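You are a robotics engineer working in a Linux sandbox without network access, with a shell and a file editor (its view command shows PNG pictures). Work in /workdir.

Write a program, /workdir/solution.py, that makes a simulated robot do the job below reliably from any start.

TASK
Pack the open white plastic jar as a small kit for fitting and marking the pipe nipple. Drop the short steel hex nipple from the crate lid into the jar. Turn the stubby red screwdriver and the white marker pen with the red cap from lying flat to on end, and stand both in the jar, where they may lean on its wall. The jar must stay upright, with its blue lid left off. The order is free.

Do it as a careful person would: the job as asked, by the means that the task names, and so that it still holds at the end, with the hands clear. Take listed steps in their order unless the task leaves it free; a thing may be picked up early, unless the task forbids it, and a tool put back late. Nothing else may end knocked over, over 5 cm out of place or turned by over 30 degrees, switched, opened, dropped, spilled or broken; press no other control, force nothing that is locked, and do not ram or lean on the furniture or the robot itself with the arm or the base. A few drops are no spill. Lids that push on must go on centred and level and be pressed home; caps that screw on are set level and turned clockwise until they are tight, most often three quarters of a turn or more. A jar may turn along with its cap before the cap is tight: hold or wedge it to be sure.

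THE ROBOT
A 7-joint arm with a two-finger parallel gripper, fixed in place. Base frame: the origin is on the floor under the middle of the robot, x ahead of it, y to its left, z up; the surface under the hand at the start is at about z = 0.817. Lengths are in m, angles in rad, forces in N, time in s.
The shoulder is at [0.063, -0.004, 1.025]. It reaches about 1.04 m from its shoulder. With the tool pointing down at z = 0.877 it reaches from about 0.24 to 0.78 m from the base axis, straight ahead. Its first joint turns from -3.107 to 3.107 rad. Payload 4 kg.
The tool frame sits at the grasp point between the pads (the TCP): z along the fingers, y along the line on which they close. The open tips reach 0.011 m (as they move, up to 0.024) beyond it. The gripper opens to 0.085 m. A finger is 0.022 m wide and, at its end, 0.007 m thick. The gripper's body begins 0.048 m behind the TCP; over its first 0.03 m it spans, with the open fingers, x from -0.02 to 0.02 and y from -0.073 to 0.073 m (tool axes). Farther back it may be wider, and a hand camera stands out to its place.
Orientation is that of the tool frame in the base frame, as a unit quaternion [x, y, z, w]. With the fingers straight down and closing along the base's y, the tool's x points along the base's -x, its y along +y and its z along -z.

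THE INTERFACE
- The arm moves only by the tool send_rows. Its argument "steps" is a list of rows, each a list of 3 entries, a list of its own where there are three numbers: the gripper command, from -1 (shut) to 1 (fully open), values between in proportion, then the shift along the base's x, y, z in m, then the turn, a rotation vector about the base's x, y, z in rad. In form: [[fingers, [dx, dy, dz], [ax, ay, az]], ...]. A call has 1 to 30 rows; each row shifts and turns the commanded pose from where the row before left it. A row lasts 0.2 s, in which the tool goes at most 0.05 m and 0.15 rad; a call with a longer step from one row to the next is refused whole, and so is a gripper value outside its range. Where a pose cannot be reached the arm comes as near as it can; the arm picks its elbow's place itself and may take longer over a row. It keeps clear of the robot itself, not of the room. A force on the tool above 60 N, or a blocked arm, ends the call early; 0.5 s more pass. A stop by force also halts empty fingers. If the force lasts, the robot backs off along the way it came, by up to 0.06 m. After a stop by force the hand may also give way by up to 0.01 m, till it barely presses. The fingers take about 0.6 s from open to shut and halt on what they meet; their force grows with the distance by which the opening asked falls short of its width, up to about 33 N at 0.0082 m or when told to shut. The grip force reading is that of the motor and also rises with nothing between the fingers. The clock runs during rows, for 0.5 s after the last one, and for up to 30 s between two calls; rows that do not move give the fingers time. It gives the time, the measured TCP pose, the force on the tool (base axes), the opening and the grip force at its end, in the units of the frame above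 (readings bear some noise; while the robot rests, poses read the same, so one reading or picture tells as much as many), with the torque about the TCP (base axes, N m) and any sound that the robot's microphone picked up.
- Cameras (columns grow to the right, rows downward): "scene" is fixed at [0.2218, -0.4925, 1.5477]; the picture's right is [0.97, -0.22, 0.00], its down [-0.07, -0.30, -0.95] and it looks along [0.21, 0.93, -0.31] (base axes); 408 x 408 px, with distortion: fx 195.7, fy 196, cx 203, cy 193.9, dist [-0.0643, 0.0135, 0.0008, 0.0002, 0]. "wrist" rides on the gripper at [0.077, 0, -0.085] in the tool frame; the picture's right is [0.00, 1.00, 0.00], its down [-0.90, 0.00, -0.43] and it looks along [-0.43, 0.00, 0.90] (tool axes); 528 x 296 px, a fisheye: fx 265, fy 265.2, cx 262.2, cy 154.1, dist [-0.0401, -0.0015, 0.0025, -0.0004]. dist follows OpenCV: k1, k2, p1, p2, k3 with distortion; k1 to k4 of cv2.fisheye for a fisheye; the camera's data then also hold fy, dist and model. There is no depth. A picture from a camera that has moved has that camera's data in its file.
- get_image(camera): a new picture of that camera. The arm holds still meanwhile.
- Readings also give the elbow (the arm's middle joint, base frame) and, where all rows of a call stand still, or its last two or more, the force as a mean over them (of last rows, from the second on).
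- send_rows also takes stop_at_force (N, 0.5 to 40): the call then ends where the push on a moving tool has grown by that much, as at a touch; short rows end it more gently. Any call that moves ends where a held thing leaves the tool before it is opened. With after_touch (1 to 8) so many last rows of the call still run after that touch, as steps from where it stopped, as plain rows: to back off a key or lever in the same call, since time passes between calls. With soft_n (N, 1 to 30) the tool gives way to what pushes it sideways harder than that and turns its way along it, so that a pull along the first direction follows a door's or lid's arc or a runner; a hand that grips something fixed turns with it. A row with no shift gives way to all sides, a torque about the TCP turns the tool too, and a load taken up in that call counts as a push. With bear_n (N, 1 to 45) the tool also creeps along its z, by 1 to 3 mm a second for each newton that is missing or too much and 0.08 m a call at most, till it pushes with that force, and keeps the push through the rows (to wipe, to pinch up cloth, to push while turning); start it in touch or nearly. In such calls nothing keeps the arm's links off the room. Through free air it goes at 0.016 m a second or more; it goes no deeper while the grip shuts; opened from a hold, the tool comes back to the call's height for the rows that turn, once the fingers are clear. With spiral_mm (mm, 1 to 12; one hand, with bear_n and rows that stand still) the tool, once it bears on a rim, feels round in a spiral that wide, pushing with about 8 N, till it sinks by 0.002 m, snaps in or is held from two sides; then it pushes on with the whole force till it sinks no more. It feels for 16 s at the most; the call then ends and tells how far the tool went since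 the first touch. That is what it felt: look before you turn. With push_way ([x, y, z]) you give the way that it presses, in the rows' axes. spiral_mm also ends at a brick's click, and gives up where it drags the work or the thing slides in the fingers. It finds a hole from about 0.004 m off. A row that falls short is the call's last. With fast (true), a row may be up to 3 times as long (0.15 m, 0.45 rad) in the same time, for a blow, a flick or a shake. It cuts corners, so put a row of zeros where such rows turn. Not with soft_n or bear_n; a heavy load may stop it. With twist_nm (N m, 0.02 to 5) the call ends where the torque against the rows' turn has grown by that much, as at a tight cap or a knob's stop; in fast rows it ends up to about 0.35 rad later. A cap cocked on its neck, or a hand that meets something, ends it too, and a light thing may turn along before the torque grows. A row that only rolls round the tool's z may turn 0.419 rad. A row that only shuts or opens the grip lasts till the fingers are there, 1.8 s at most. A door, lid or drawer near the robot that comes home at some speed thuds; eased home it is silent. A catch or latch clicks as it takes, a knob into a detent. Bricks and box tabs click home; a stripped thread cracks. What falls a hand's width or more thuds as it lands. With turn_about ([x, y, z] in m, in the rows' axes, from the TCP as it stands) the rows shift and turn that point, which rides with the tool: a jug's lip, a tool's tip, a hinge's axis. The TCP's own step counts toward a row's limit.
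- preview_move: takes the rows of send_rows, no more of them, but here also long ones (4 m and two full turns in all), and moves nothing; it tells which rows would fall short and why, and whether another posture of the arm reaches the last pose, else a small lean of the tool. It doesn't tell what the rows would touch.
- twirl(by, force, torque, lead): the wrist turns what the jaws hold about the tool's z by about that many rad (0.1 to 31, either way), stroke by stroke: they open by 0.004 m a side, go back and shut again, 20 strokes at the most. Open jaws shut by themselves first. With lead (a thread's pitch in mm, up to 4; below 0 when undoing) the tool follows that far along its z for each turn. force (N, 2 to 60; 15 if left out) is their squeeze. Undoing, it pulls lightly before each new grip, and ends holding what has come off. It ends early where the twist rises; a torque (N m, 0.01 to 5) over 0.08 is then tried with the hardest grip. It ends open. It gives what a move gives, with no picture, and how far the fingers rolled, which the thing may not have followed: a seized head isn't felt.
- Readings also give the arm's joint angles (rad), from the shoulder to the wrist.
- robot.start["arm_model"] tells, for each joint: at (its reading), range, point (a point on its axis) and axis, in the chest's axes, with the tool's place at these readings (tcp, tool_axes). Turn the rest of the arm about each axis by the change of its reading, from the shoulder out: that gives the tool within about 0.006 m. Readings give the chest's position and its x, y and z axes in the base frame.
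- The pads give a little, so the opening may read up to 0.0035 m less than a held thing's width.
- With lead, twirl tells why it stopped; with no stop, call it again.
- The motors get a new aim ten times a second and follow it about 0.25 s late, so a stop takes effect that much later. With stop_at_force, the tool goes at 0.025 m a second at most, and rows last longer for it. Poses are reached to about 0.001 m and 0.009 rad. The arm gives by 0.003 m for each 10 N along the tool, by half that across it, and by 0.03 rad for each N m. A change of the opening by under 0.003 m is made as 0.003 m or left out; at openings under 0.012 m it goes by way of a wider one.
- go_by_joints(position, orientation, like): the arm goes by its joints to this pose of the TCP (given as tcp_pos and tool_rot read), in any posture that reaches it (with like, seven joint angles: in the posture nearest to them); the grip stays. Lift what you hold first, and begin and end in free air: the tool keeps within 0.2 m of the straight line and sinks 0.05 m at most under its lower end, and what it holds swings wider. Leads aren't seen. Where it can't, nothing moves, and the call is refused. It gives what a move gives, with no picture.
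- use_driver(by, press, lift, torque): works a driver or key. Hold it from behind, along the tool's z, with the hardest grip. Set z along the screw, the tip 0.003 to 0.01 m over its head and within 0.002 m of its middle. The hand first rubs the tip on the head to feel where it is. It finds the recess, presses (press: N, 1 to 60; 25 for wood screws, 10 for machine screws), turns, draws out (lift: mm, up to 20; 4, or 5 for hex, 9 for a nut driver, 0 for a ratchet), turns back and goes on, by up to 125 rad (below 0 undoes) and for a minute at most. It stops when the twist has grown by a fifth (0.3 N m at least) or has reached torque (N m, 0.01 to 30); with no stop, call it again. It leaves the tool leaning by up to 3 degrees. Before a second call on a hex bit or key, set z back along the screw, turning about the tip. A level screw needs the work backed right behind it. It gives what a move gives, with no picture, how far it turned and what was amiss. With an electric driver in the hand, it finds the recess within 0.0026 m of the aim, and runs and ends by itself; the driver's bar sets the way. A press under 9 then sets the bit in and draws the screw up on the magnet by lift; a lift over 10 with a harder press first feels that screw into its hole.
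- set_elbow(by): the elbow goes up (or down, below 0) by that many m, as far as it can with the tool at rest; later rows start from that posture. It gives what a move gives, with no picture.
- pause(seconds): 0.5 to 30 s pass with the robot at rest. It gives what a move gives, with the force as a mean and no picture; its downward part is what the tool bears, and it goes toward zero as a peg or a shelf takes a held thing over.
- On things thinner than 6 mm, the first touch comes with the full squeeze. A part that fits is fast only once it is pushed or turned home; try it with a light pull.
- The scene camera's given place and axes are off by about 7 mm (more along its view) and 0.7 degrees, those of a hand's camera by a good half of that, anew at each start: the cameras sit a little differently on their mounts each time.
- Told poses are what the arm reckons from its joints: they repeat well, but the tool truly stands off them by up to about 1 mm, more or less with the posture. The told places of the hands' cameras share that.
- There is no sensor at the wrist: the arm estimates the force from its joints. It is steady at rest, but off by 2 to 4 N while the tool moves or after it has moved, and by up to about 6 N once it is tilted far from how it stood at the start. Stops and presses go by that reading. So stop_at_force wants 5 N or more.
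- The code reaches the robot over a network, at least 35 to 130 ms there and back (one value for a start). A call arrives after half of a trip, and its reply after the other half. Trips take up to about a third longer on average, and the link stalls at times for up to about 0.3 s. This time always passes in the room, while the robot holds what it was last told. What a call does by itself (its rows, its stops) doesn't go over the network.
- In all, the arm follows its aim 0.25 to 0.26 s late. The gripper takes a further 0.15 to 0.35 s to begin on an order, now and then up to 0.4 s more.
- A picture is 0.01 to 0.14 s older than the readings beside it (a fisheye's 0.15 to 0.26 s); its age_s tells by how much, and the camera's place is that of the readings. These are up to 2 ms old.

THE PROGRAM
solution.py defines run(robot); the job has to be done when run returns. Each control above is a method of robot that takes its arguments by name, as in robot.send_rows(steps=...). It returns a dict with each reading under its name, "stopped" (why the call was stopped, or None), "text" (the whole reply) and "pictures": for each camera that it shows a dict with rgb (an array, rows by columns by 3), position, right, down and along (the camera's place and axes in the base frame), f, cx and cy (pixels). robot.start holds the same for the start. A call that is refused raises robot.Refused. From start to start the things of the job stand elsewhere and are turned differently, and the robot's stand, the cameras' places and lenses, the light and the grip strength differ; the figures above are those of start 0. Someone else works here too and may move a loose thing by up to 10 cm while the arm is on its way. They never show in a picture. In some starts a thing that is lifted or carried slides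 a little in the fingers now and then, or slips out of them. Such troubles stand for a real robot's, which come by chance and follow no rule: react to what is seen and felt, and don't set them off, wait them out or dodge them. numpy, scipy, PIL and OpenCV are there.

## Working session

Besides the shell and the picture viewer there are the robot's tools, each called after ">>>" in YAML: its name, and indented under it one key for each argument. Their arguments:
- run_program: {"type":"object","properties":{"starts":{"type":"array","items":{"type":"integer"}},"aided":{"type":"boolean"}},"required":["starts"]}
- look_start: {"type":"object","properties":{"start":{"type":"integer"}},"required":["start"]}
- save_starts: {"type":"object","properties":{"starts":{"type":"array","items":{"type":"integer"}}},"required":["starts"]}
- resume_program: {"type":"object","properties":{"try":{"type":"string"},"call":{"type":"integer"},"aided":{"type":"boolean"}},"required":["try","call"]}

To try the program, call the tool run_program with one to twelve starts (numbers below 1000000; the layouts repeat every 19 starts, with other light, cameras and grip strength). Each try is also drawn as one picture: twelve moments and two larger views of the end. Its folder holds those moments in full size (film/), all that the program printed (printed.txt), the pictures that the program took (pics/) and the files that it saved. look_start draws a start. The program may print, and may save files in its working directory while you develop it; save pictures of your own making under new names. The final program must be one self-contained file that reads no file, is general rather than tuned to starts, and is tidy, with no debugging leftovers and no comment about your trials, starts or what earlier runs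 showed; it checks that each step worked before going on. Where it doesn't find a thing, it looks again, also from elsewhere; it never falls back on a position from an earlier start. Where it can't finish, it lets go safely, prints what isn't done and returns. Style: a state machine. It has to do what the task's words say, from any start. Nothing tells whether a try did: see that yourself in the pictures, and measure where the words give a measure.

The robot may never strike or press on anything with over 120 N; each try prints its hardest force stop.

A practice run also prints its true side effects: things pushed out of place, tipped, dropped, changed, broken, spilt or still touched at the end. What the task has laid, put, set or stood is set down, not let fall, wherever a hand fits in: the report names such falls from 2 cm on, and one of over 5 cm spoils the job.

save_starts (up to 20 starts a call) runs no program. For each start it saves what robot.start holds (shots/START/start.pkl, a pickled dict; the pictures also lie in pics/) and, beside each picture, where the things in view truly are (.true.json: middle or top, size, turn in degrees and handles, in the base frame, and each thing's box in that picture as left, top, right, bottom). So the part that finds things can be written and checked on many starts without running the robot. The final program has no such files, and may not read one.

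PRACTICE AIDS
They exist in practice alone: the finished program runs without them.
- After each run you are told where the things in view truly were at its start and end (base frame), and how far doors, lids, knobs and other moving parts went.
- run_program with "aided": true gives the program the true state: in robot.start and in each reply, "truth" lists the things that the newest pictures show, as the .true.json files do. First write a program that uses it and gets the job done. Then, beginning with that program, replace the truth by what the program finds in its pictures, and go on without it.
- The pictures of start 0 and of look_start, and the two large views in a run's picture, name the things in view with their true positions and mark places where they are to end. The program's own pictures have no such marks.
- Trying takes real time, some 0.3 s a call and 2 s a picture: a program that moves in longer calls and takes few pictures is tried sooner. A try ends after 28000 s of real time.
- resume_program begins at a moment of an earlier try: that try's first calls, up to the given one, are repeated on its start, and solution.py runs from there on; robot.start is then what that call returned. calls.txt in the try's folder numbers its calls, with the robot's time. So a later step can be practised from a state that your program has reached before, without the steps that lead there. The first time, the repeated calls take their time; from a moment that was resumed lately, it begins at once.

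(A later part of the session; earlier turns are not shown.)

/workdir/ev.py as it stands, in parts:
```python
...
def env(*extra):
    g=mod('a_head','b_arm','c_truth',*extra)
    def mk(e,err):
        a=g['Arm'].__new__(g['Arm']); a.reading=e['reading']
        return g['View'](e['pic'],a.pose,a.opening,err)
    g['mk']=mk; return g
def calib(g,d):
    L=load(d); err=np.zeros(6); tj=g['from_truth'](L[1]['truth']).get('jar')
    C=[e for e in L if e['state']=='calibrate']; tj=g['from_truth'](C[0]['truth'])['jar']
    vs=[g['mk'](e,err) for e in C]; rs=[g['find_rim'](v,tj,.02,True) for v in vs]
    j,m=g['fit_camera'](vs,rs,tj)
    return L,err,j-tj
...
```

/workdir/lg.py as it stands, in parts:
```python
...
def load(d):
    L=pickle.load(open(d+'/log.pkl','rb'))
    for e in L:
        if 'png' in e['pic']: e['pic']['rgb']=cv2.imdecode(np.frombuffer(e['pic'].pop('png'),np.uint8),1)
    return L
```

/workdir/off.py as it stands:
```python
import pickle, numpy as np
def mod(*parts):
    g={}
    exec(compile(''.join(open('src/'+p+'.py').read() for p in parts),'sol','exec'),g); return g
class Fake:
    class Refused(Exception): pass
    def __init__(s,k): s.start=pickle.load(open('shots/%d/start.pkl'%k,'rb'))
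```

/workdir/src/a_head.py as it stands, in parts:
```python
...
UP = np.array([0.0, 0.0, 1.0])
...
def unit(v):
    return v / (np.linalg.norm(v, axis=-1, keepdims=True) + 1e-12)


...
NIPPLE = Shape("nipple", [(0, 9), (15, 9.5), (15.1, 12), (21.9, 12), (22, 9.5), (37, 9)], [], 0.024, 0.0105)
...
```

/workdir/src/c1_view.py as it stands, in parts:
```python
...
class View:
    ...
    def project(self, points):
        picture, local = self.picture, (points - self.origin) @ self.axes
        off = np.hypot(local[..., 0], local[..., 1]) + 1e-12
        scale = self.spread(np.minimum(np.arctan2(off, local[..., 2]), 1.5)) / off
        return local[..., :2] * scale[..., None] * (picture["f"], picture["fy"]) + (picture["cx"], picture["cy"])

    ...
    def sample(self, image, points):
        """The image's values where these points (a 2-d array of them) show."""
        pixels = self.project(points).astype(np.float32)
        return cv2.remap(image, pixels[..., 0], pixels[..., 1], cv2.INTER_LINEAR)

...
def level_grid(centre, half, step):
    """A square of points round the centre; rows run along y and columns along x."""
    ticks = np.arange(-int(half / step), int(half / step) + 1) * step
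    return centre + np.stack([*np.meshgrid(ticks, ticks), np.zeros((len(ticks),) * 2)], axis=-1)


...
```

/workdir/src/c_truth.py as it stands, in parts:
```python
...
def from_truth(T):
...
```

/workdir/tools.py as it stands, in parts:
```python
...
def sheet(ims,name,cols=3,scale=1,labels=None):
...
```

View /workdir/tmp/a.png

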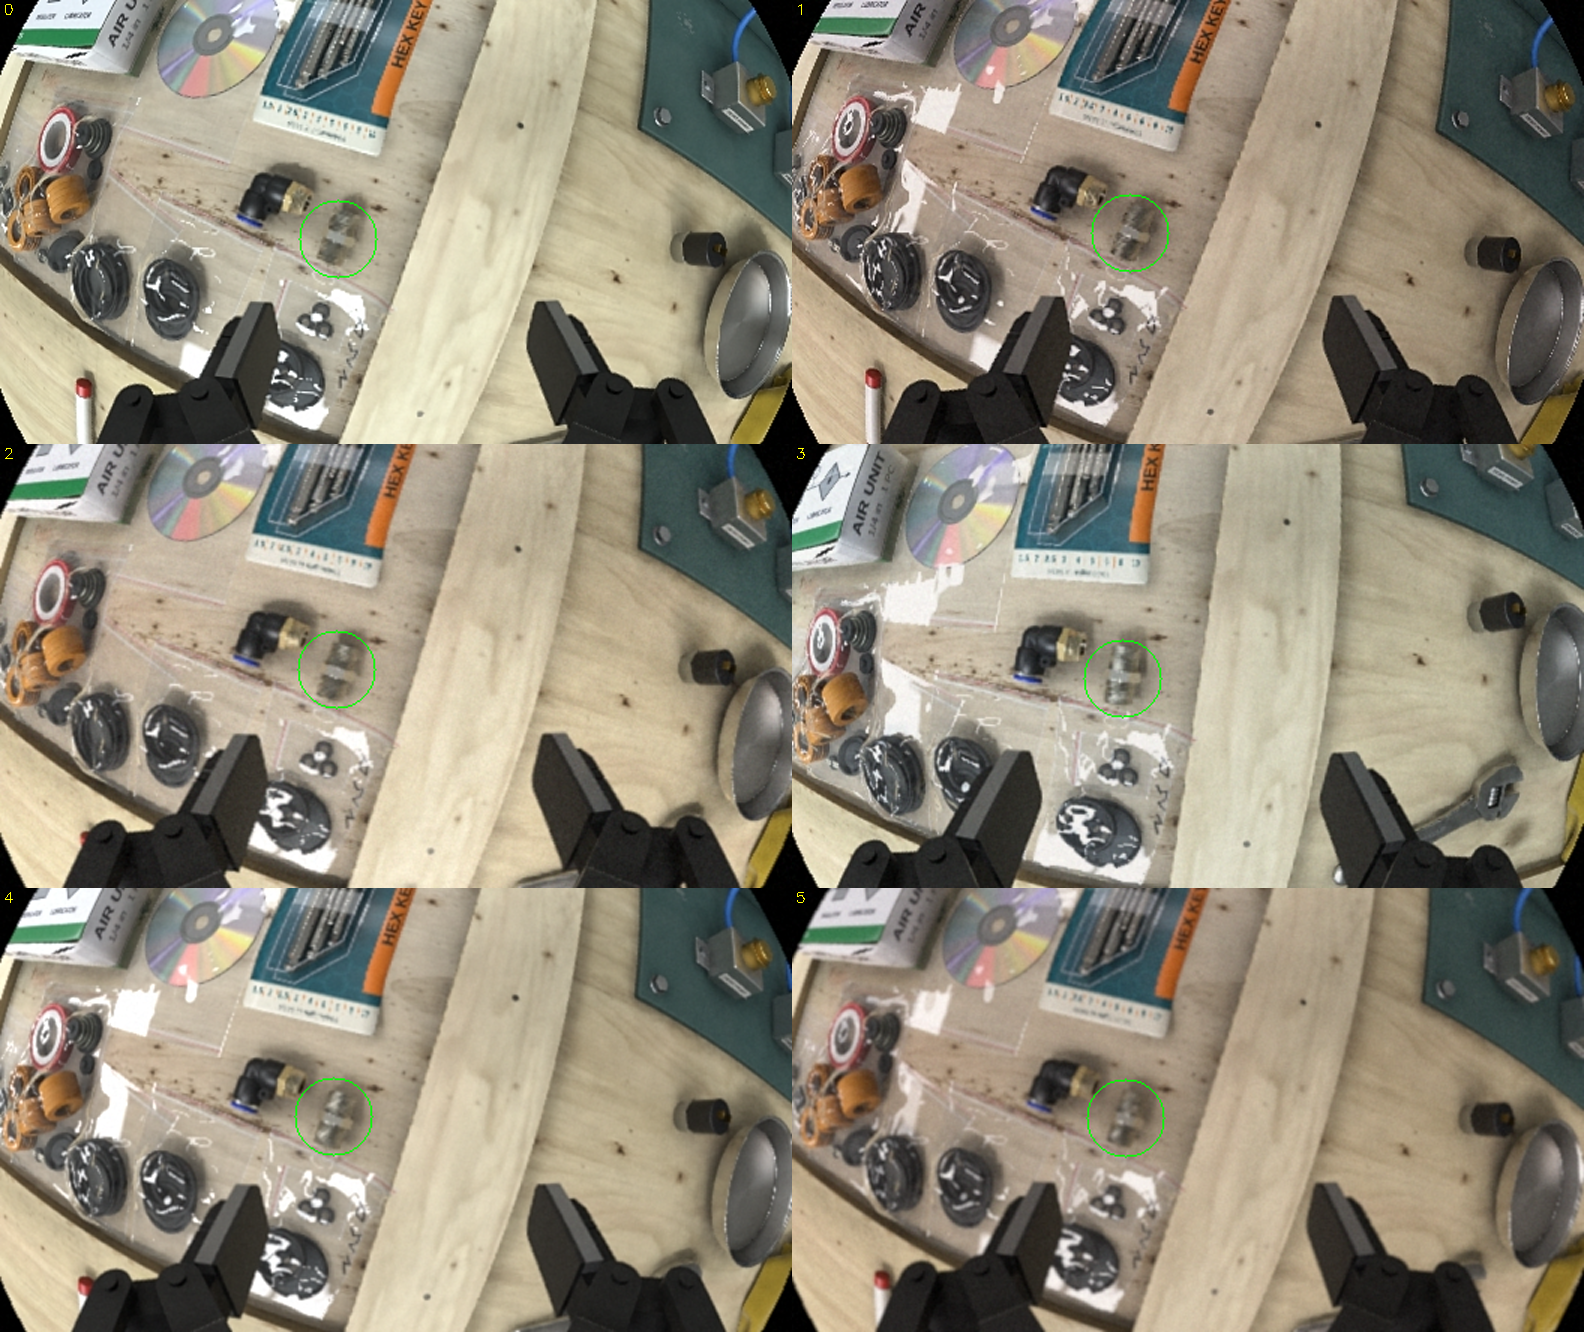

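```bash
cd /workdir && python3 - <<'EOF'
import json,numpy as np
for k in range(19):
    T={}
    for c in('scene','wrist'):
        for t in json.load(open(f'shots/{k}/pics/000_{c}.true.json')): T[t['name']]=t
    n=T.get('steel hex nipple'); 
    print(k,[ (a[:9],T[a].get('centre'),T[a].get('yaw')) for a in T])
print(n)
EOF
cat > tmp/t8.py <<'EOF'
import sys; sys.path.insert(0,'.')
from ev import *
g=env('c1_view','c2_rod'); globals().update(g)
ims=[];lab=[]
for d in sorted(glob.glob('runs/015*')):
    L,err,dj=calib(g,d)
    E=[e for e in L if e['state'] in('locate','pick') and e['shape']=='nipple'][:5]
    for e in E:
        v=mk(e,err); T=from_truth(e['truth'])[NIPPLE]
        a=unit(T.axis); b=np.cross(UP,a); t=np.arange(-100,101)*.0004
        P=T.centre+dj+t[None,:,None]*a+t[:,None,None]*b+.005*UP
        px=v.project(P).astype(np.float32)
        ims.append(cv2.remap(v.rgb,px[...,0],px[...,1],cv2.INTER_CUBIC).clip(0,255).astype(np.uint8)); lab.append('%.2f'%np.linalg.norm(v.origin-T.centre))
sheet(ims,'tmp/a.png',5,1.3,lab)
EOF
python3 tmp/t8.py
```

```text
Traceback (most recent call last):
  File "<stdin>", line 5, in <module>
TypeError: string indices must be integers, not 'str'
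```

View /workdir/tmp/a.png

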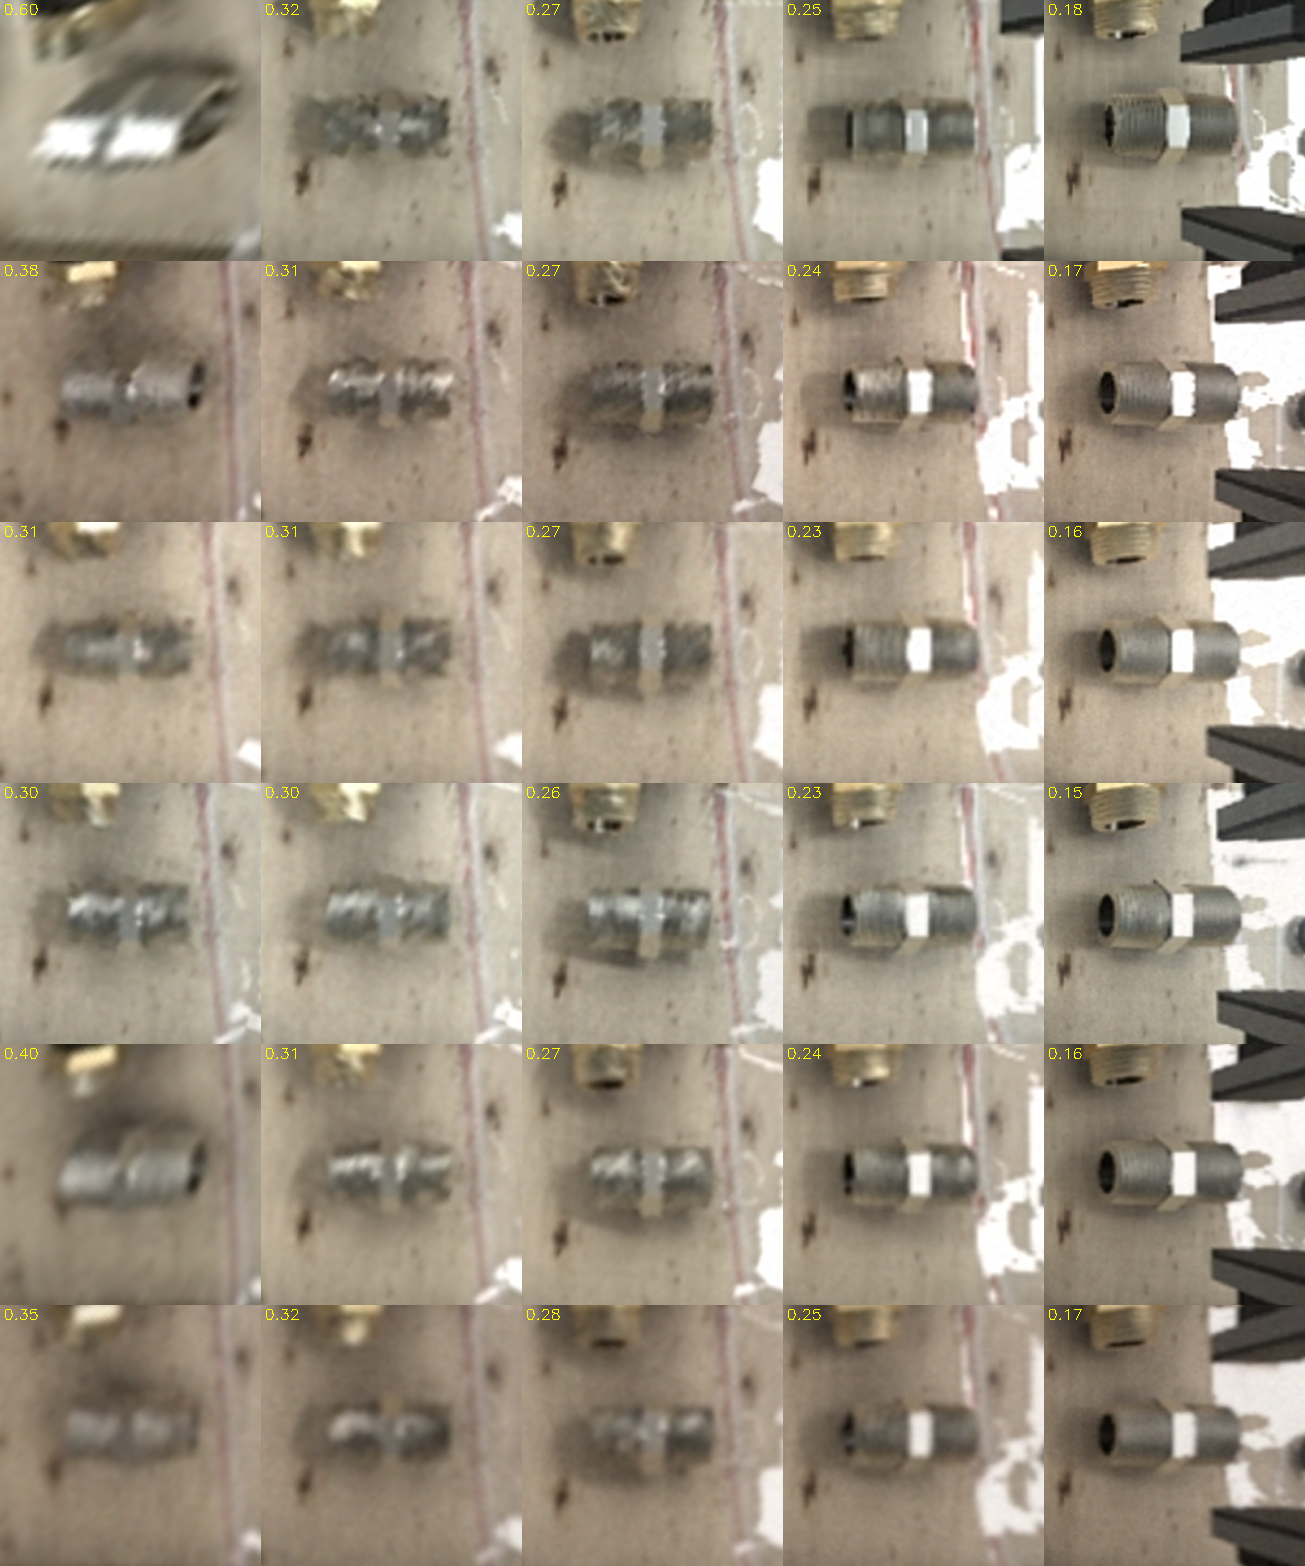

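```bash
cd /workdir && head -c 600 shots/0/pics/000_scene.true.json; python3 - <<'EOF'
import json,numpy as np
for k in range(19):
    T={}
    for c in('scene','wrist'):
        j=json.load(open(f'shots/{k}/pics/000_{c}.true.json'))
        j=j if isinstance(j,list) else [v for v in j.values() if isinstance(v,list)][0]
        for t in j: T[t['name']]=t
    print(k,[ (a[:9],T[a].get('centre'),T[a].get('yaw')) for a in T if 'cap' not in a])
EOF
```

```text
{"time_s": 0.0, "things": [{"name": "steel hex nipple", "centre": [0.682, 0.231, 0.81], "size": [0.024, 0.021, 0.037], "yaw": 88.0, "tilt": 90, "foot_top_z": [0.8, 0.821], "box": [253, 277, 261, 283]}, {"name": "white parts jar", "centre": [0.286, 0.333, 0.861], "size": [0.088, 0.088, 0.088], "yaw": -153.0, "tilt": 0, "foot_top_z": [0.817, 0.905], "box": [169, 260, 187, 284]}, {"name": "stubby screwdriver", "centre": [0.43, 0.246, 0.833], "size": [0.095, 0.036, 0.033], "yaw": -86.0, "tilt": 0, "foot_top_z": [0.817, 0.85], "handles": [[0.428, 0.272, 0.833]], "box": [204, 275, 213, 292]}, {"name0 [('steel hex', [0.682, 0.231, 0.81], 88.0), ('white par', [0.286, 0.333, 0.861], -153.0), ('stubby sc', [0.43, 0.246, 0.833], -86.0), ('marker pe', [0.411, 0.42, 0.826], -90.0)]
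1 [('steel hex', [0.732, 0.282, 0.81], 88.0), ('white par', [0.348, 0.34, 0.861], 111.0), ('stubby sc', [0.46, 0.072, 0.833], -55.0), ('marker pe', [0.461, 0.47, 0.826], -90.0)]
2 [('steel hex', [0.732, 0.281, 0.81], 88.0), ('white par', [0.321, 0.272, 0.861], 75.0), ('stubby sc', [0.509, 0.218, 0.833], 131.0), ('marker pe', [0.461, 0.47, 0.826], -90.0)]
3 [('steel hex', [0.682, 0.281, 0.81], 88.0), ('white par', [0.384, 0.264, 0.861], 14.0), ('stubby sc', [0.456, 0.142, 0.833], 39.0), ('marker pe', [0.411, 0.47, 0.826], -90.0)]
4 [('steel hex', [0.682, 0.181, 0.81], 88.0), ('white par', [0.365, 0.227, 0.861], -97.0), ('stubby sc', [0.362, -0.182, 0.833], -127.0), ('marker pe', [0.411, 0.37, 0.826], -90.0)]
5 [('steel hex', [0.682, 0.231, 0.81], 88.0), ('white par', [0.282, 0.236, 0.861], -13.0), ('stubby sc', [0.501, 0.128, 0.833], 19.0), ('marker pe', [0.411, 0.42, 0.826], -90.0)]
6 [('steel hex', [0.181, -0.632, 0.81], -2.0), ('white par', [0.282, -0.286, 0.861], -95.0), ('stubby sc', [0.089, -0.242, 0.833], 57.0), ('marker pe', [0.37, -0.361, 0.826], 180.0), ('53 mm O-r', [0.182, -0.516, 0.804], 180.0), ('45 mm O-r', [0.196, -0.525, 0.808], 180.0), ('flat flan', [0.185, -0.517, 0.801], 180.0), ('9 x 16 x ', [0.191, -0.522, 0.803], 180.0), ('o-ring ba', [0.185, -0.545, 0.804], None), ('small o-r', [0.185, -0.57, 0.802], None), ('28 x 50 x', [0.296, -0.528, 0.804], -180.0), ('46 mm O-r', [0.299, -0.549, 0.815], 179.0), ('14 mm O-r', [0.177, -0.577, 0.803], -180.0), ('28 x 50 x', [0.293, -0.546, 0.81], 180.0), ('grey rubb', [0.294, -0.534, 0.801], 180.0)]
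7 [('steel hex', [0.682, 0.231, 0.81], 88.0), ('white par', [0.291, 0.243, 0.861], -67.0), ('stubby sc', [0.279, -0.113, 0.833], -3.0), ('marker pe', [0.411, 0.42, 0.826], -90.0)]
8 [('steel hex', [0.682, 0.231, 0.81], 88.0), ('white par', [0.274, 0.28, 0.861], -63.0), ('stubby sc', [0.313, 0.072, 0.833], -54.0), ('marker pe', [0.411, 0.42, 0.826], -90.0), ('45 mm O-r', [0.574, 0.246, 0.808], -90.0), ('53 mm O-r', [0.566, 0.233, 0.804], -90.0), ('flat flan', [0.567, 0.235, 0.801], -90.0), ('o-ring ba', [0.595, 0.235, 0.804], None), ('28 x 50 x', [0.578, 0.347, 0.804], -90.0), ('46 mm O-r', [0.599, 0.349, 0.815], -91.0), ('28 x 50 x', [0.596, 0.343, 0.81], -90.0), ('grey rubb', [0.584, 0.345, 0.801], -90.0), ('small o-r', [0.62, 0.235, 0.802], None), ('rod seal ', [0.596, 0.337, 0.805], None), ('64 mm O-r', [0.571, 0.427, 0.817], -90.0)]
9 [('steel hex', [0.732, 0.231, 0.81], 88.0), ('white par', [0.351, 0.32, 0.861], 1.0), ('stubby sc', [0.513, 0.271, 0.833], 126.0), ('marker pe', [0.461, 0.42, 0.826], -90.0)]
10 [('steel hex', [0.732, 0.231, 0.81], 88.0), ('white par', [0.317, 0.326, 0.861], -167.0), ('stubby sc', [0.47, 0.28, 0.833], -84.0), ('marker pe', [0.461, 0.42, 0.826], -90.0)]
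11 [('steel hex', [0.632, 0.281, 0.81], 88.0), ('white par', [0.272, 0.215, 0.861], -131.0), ('stubby sc', [0.399, 0.241, 0.833], -174.0), ('marker pe', [0.361, 0.47, 0.826], -90.0), ('53 mm O-r', [0.516, 0.283, 0.804], -90.0), ('45 mm O-r', [0.524, 0.296, 0.808], -90.0), ('flat flan', [0.517, 0.285, 0.801], -90.0), ('9 x 16 x ', [0.522, 0.291, 0.803], -90.0), ('o-ring ba', [0.545, 0.285, 0.804], None), ('small o-r', [0.57, 0.285, 0.802], None), ('46 mm O-r', [0.549, 0.399, 0.815], -91.0), ('28 x 50 x', [0.546, 0.393, 0.81], -90.0), ('28 x 50 x', [0.528, 0.397, 0.804], -90.0), ('rod seal ', [0.546, 0.387, 0.805], None), ('grey rubb', [0.534, 0.395, 0.801], -90.0), ('push-in e', [0.639, 0.333, 0.812], 177.0)]
12 [('steel hex', [0.632, 0.231, 0.81], 88.0), ('white par', [0.32, 0.232, 0.861], 124.0), ('stubby sc', [0.416, 0.027, 0.833], -32.0), ('marker pe', [0.361, 0.42, 0.826], -90.0)]
13 [('steel hex', [0.632, 0.181, 0.81], 88.0), ('white par', [0.293, 0.247, 0.861], -1.0), ('stubby sc', [0.405, 0.205, 0.833], -160.0), ('marker pe', [0.361, 0.37, 0.826], -90.0), ('43 x 59 x', [0.515, 0.376, 0.812], -90.0), ('64 mm O-r', [0.521, 0.377, 0.817], -90.0), ('28 x 50 x', [0.528, 0.297, 0.804], -90.0), ('45 mm O-r', [0.524, 0.196, 0.808], -90.0), ('53 mm O-r', [0.516, 0.183, 0.804], -90.0), ('grey rubb', [0.517, 0.376, 0.801], -90.0), ('42 x 65 x', [0.523, 0.375, 0.805], -90.0), ('46 mm O-r', [0.549, 0.299, 0.815], -91.0), ('flat flan', [0.517, 0.185, 0.801], -90.0), ('grey rubb', [0.534, 0.295, 0.801], -90.0), ('28 x 50 x', [0.546, 0.293, 0.81], -90.0)]
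14 [('steel hex', [0.682, 0.282, 0.81], 88.0), ('white par', [0.274, 0.346, 0.861], -151.0), ('stubby sc', [0.472, 0.323, 0.833], -70.0), ('marker pe', [0.411, 0.47, 0.826], -90.0), ('53 mm O-r', [0.566, 0.283, 0.804], -90.0), ('flat flan', [0.566, 0.285, 0.801], -90.0), ('45 mm O-r', [0.574, 0.296, 0.808], -90.0), ('o-ring ba', [0.595, 0.285, 0.804], None), ('adjustabl', [0.59, 0.01, 0.808], -65.0), ('small o-r', [0.62, 0.285, 0.802], None), ('28 x 50 x', [0.596, 0.394, 0.81], -90.0), ('28 x 50 x', [0.578, 0.397, 0.804], -90.0), ('46 mm O-r', [0.599, 0.399, 0.815], -91.0), ('rod seal ', [0.596, 0.387, 0.805], None), ('grey rubb', [0.584, 0.395, 0.801], -90.0)]
15 [('steel hex', [0.682, 0.231, 0.81], 88.0), ('white par', [0.3, 0.303, 0.861], 49.0), ('stubby sc', [0.466, -0.009, 0.833], 59.0), ('marker pe', [0.411, 0.42, 0.826], -90.0), ('53 mm O-r', [0.566, 0.233, 0.804], -90.0), ('45 mm O-r', [0.574, 0.246, 0.808], -90.0), ('flat flan', [0.567, 0.235, 0.801], -90.0), ('o-ring ba', [0.595, 0.235, 0.804], None), ('small o-r', [0.62, 0.235, 0.802], None), ('28 x 50 x', [0.578, 0.347, 0.804], -90.0), ('46 mm O-r', [0.599, 0.349, 0.815], -91.0), ('28 x 50 x', [0.596, 0.343, 0.81], -90.0), ('grey rubb', [0.584, 0.345, 0.801], -90.0), ('rod seal ', [0.596, 0.337, 0.805], None), ('64 mm O-r', [0.571, 0.427, 0.817], -90.0)]
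16 [('steel hex', [0.732, 0.231, 0.81], 88.0), ('white par', [0.376, 0.162, 0.861], -15.0), ('stubby sc', [0.464, -0.035, 0.833], -88.0), ('marker pe', [0.461, 0.42, 0.826], -90.0)]
17 [('steel hex', [0.682, 0.181, 0.81], 88.0), ('white par', [0.276, 0.166, 0.861], -92.0), ('stubby sc', [0.376, -0.124, 0.833], -151.0), ('marker pe', [0.411, 0.37, 0.826], -90.0), ('45 mm O-r', [0.574, 0.196, 0.808], -90.0), ('53 mm O-r', [0.566, 0.183, 0.804], -90.0), ('28 x 50 x', [0.578, 0.297, 0.804], -90.0), ('flat flan', [0.567, 0.185, 0.801], -90.0), ('46 mm O-r', [0.599, 0.299, 0.815], -91.0), ('28 x 50 x', [0.596, 0.293, 0.81], -90.0), ('64 mm O-r', [0.571, 0.377, 0.817], -90.0), ('43 x 59 x', [0.565, 0.376, 0.812], -90.0), ('grey rubb', [0.584, 0.295, 0.801], -90.0), ('rod seal ', [0.596, 0.287, 0.805], None), ('o-ring ba', [0.595, 0.185, 0.804], None)]
18 [('steel hex', [0.682, 0.231, 0.81], 88.0), ('white par', [0.275, 0.266, 0.861], 106.0), ('stubby sc', [0.36, -0.027, 0.833], 144.0), ('marker pe', [0.411, 0.42, 0.826], -90.0), ('adjustabl', [0.59, -0.04, 0.808], -65.0), ('steel par', [0.73, -0.17, 0.821], -90.0), ('rag', [0.618, -0.343, 0.813], None), ('pressure ', [0.77, -0.05, 0.83], -90.0)]
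```

```bash
cd /workdir && cat > tmp/t9.py <<'EOF'
import sys; sys.path.insert(0,'.')
from ev import *
g=env('c1_view','c2_rod'); globals().update(g)
ims=[];lab=[]
for d in sorted(glob.glob('runs/015*')):
    L,err,dj=calib(g,d)
    I=[e for e in L if e['state']=='inspect']
    E=[[e for e in L if e['state']=='calibrate'][0]]+I[:3]+[I[4],I[-2]]
    for e in E:
        v=mk(e,err); T=from_truth(e['truth']); c=T['jar']+dj; c[2]=.831
        P=level_grid(c,.06,.0005)
        px=v.project(P).astype(np.float32)
        ims.append(cv2.remap(v.rgb,px[...,0],px[...,1],cv2.INTER_CUBIC).clip(0,255).astype(np.uint8)); lab.append('%.2f'%np.linalg.norm(v.origin-c))
sheet(ims,'tmp/a.png',6,1,lab)
EOF
python3 tmp/t9.py
```

```text
(no output)
```

View /workdir/tmp/a.png

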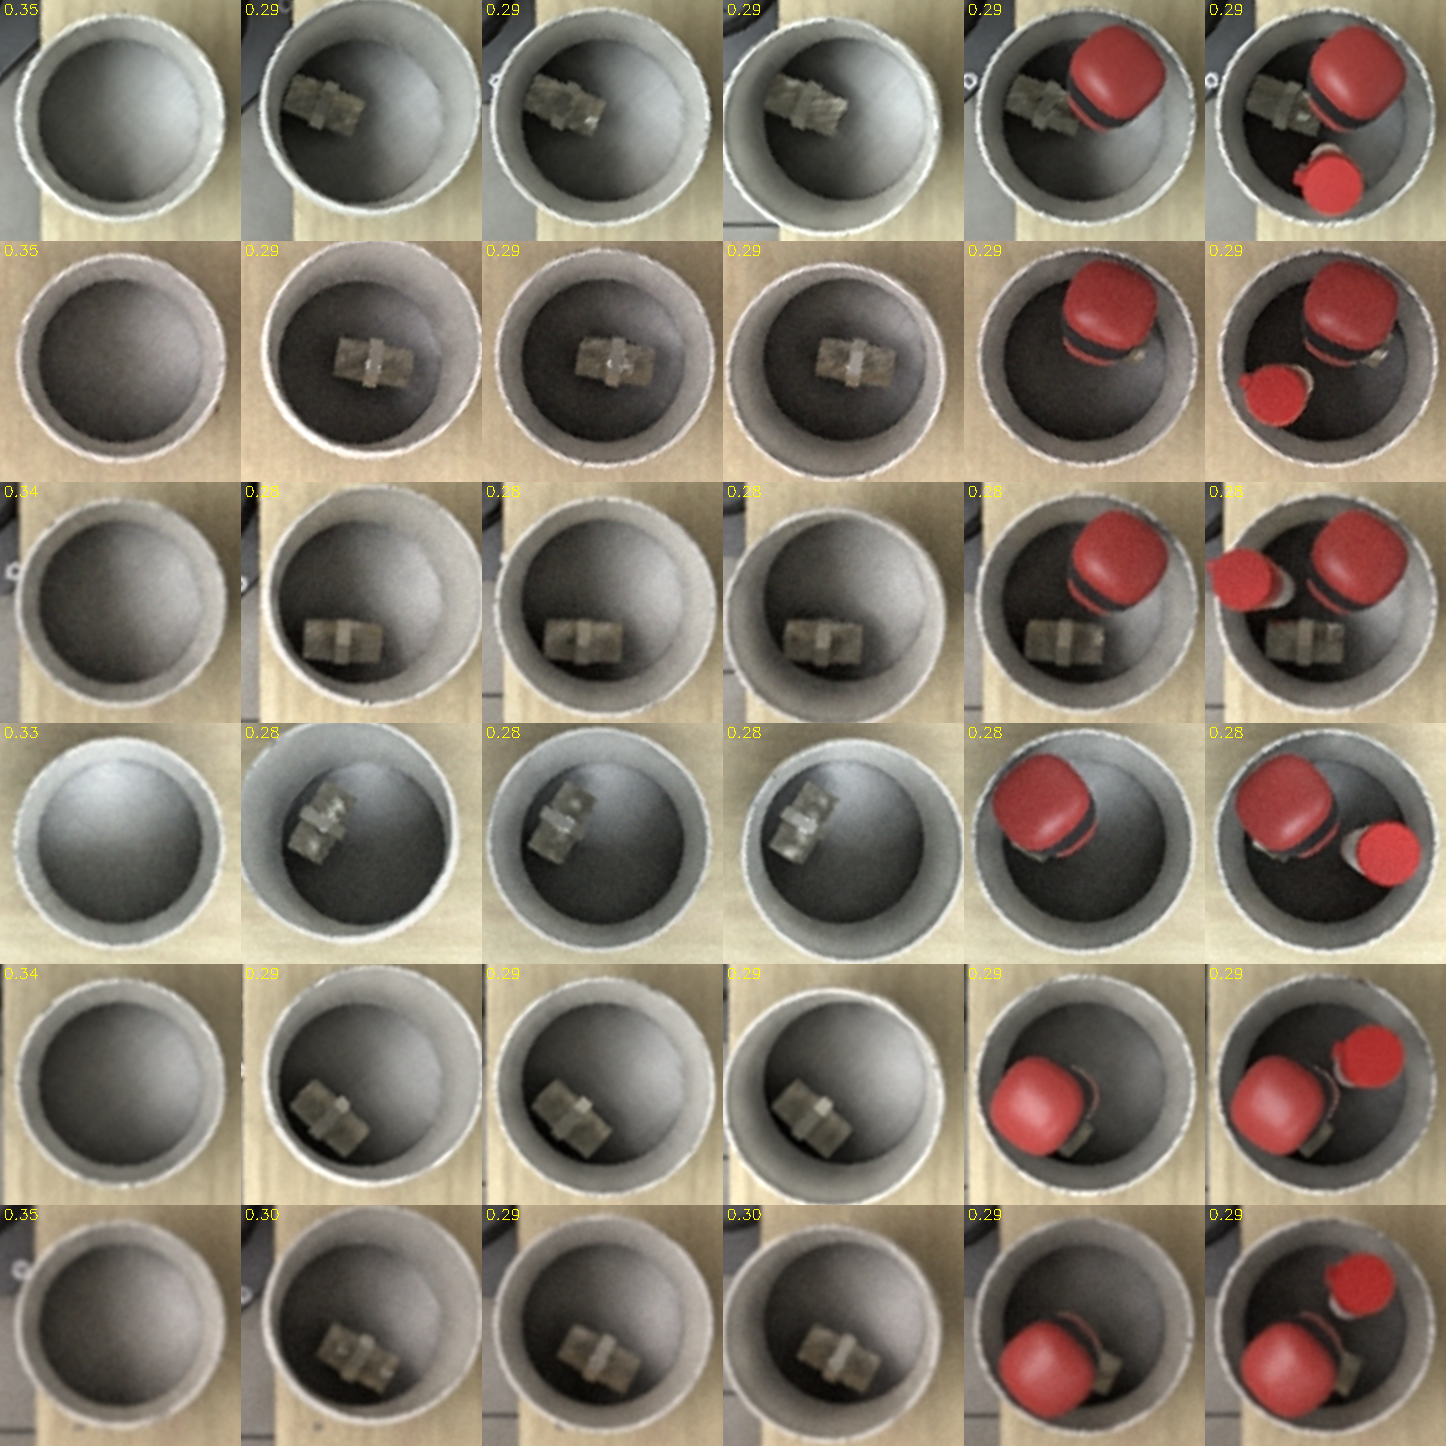

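```bash
cd /workdir && cat > tmp/t10.py <<'EOF'
import sys; sys.path.insert(0,'.')
from ev import *
g=env('c1_view','c2_rod'); globals().update(g)
ims=[];lab=[]
def warm(rgb):
    rgb=cv2.GaussianBlur(rgb,(0,0),1.0)+8
    return np.log((rgb[...,0]+rgb[...,1])/2/rgb[...,2])
for d in sorted(glob.glob('runs/015*')):
    L,err,dj=calib(g,d)
    I=[e for e in L if e['state']=='inspect']
    for e in [I[1],I[4]]:
        v=mk(e,err); T=from_truth(e['truth']); c=T['jar']+dj; c[2]=.831
        P=level_grid(c,.06,.001)
        w=warm(v.sample(v.rgb,P)); w0=np.median(w[35:85,35:85]); 
        ims.append(cv2.resize(np.clip(80+(w-w0)*700,0,255).astype(np.uint8),None,fx=2,fy=2)); lab.append('%.2f'%w0)
    E=[e for e in L if e['state'] in('locate','pick') and e['shape']=='nipple'][1:5]
    for e in E:
        v=mk(e,err); T=from_truth(e['truth'])[NIPPLE]
        P=level_grid(T.centre+dj+.005*UP,.06,.001)
        w=warm(v.sample(v.rgb,P)); w0=np.median(w)
        ims.append(cv2.resize(np.clip(80-(w-w0)*700,0,255).astype(np.uint8),None,fx=2,fy=2)); lab.append('%.2f'%w0)
sheet(ims,'tmp/a.png',6,1,lab)
EOF
python3 tmp/t10.py
```

```text
(no output)
```

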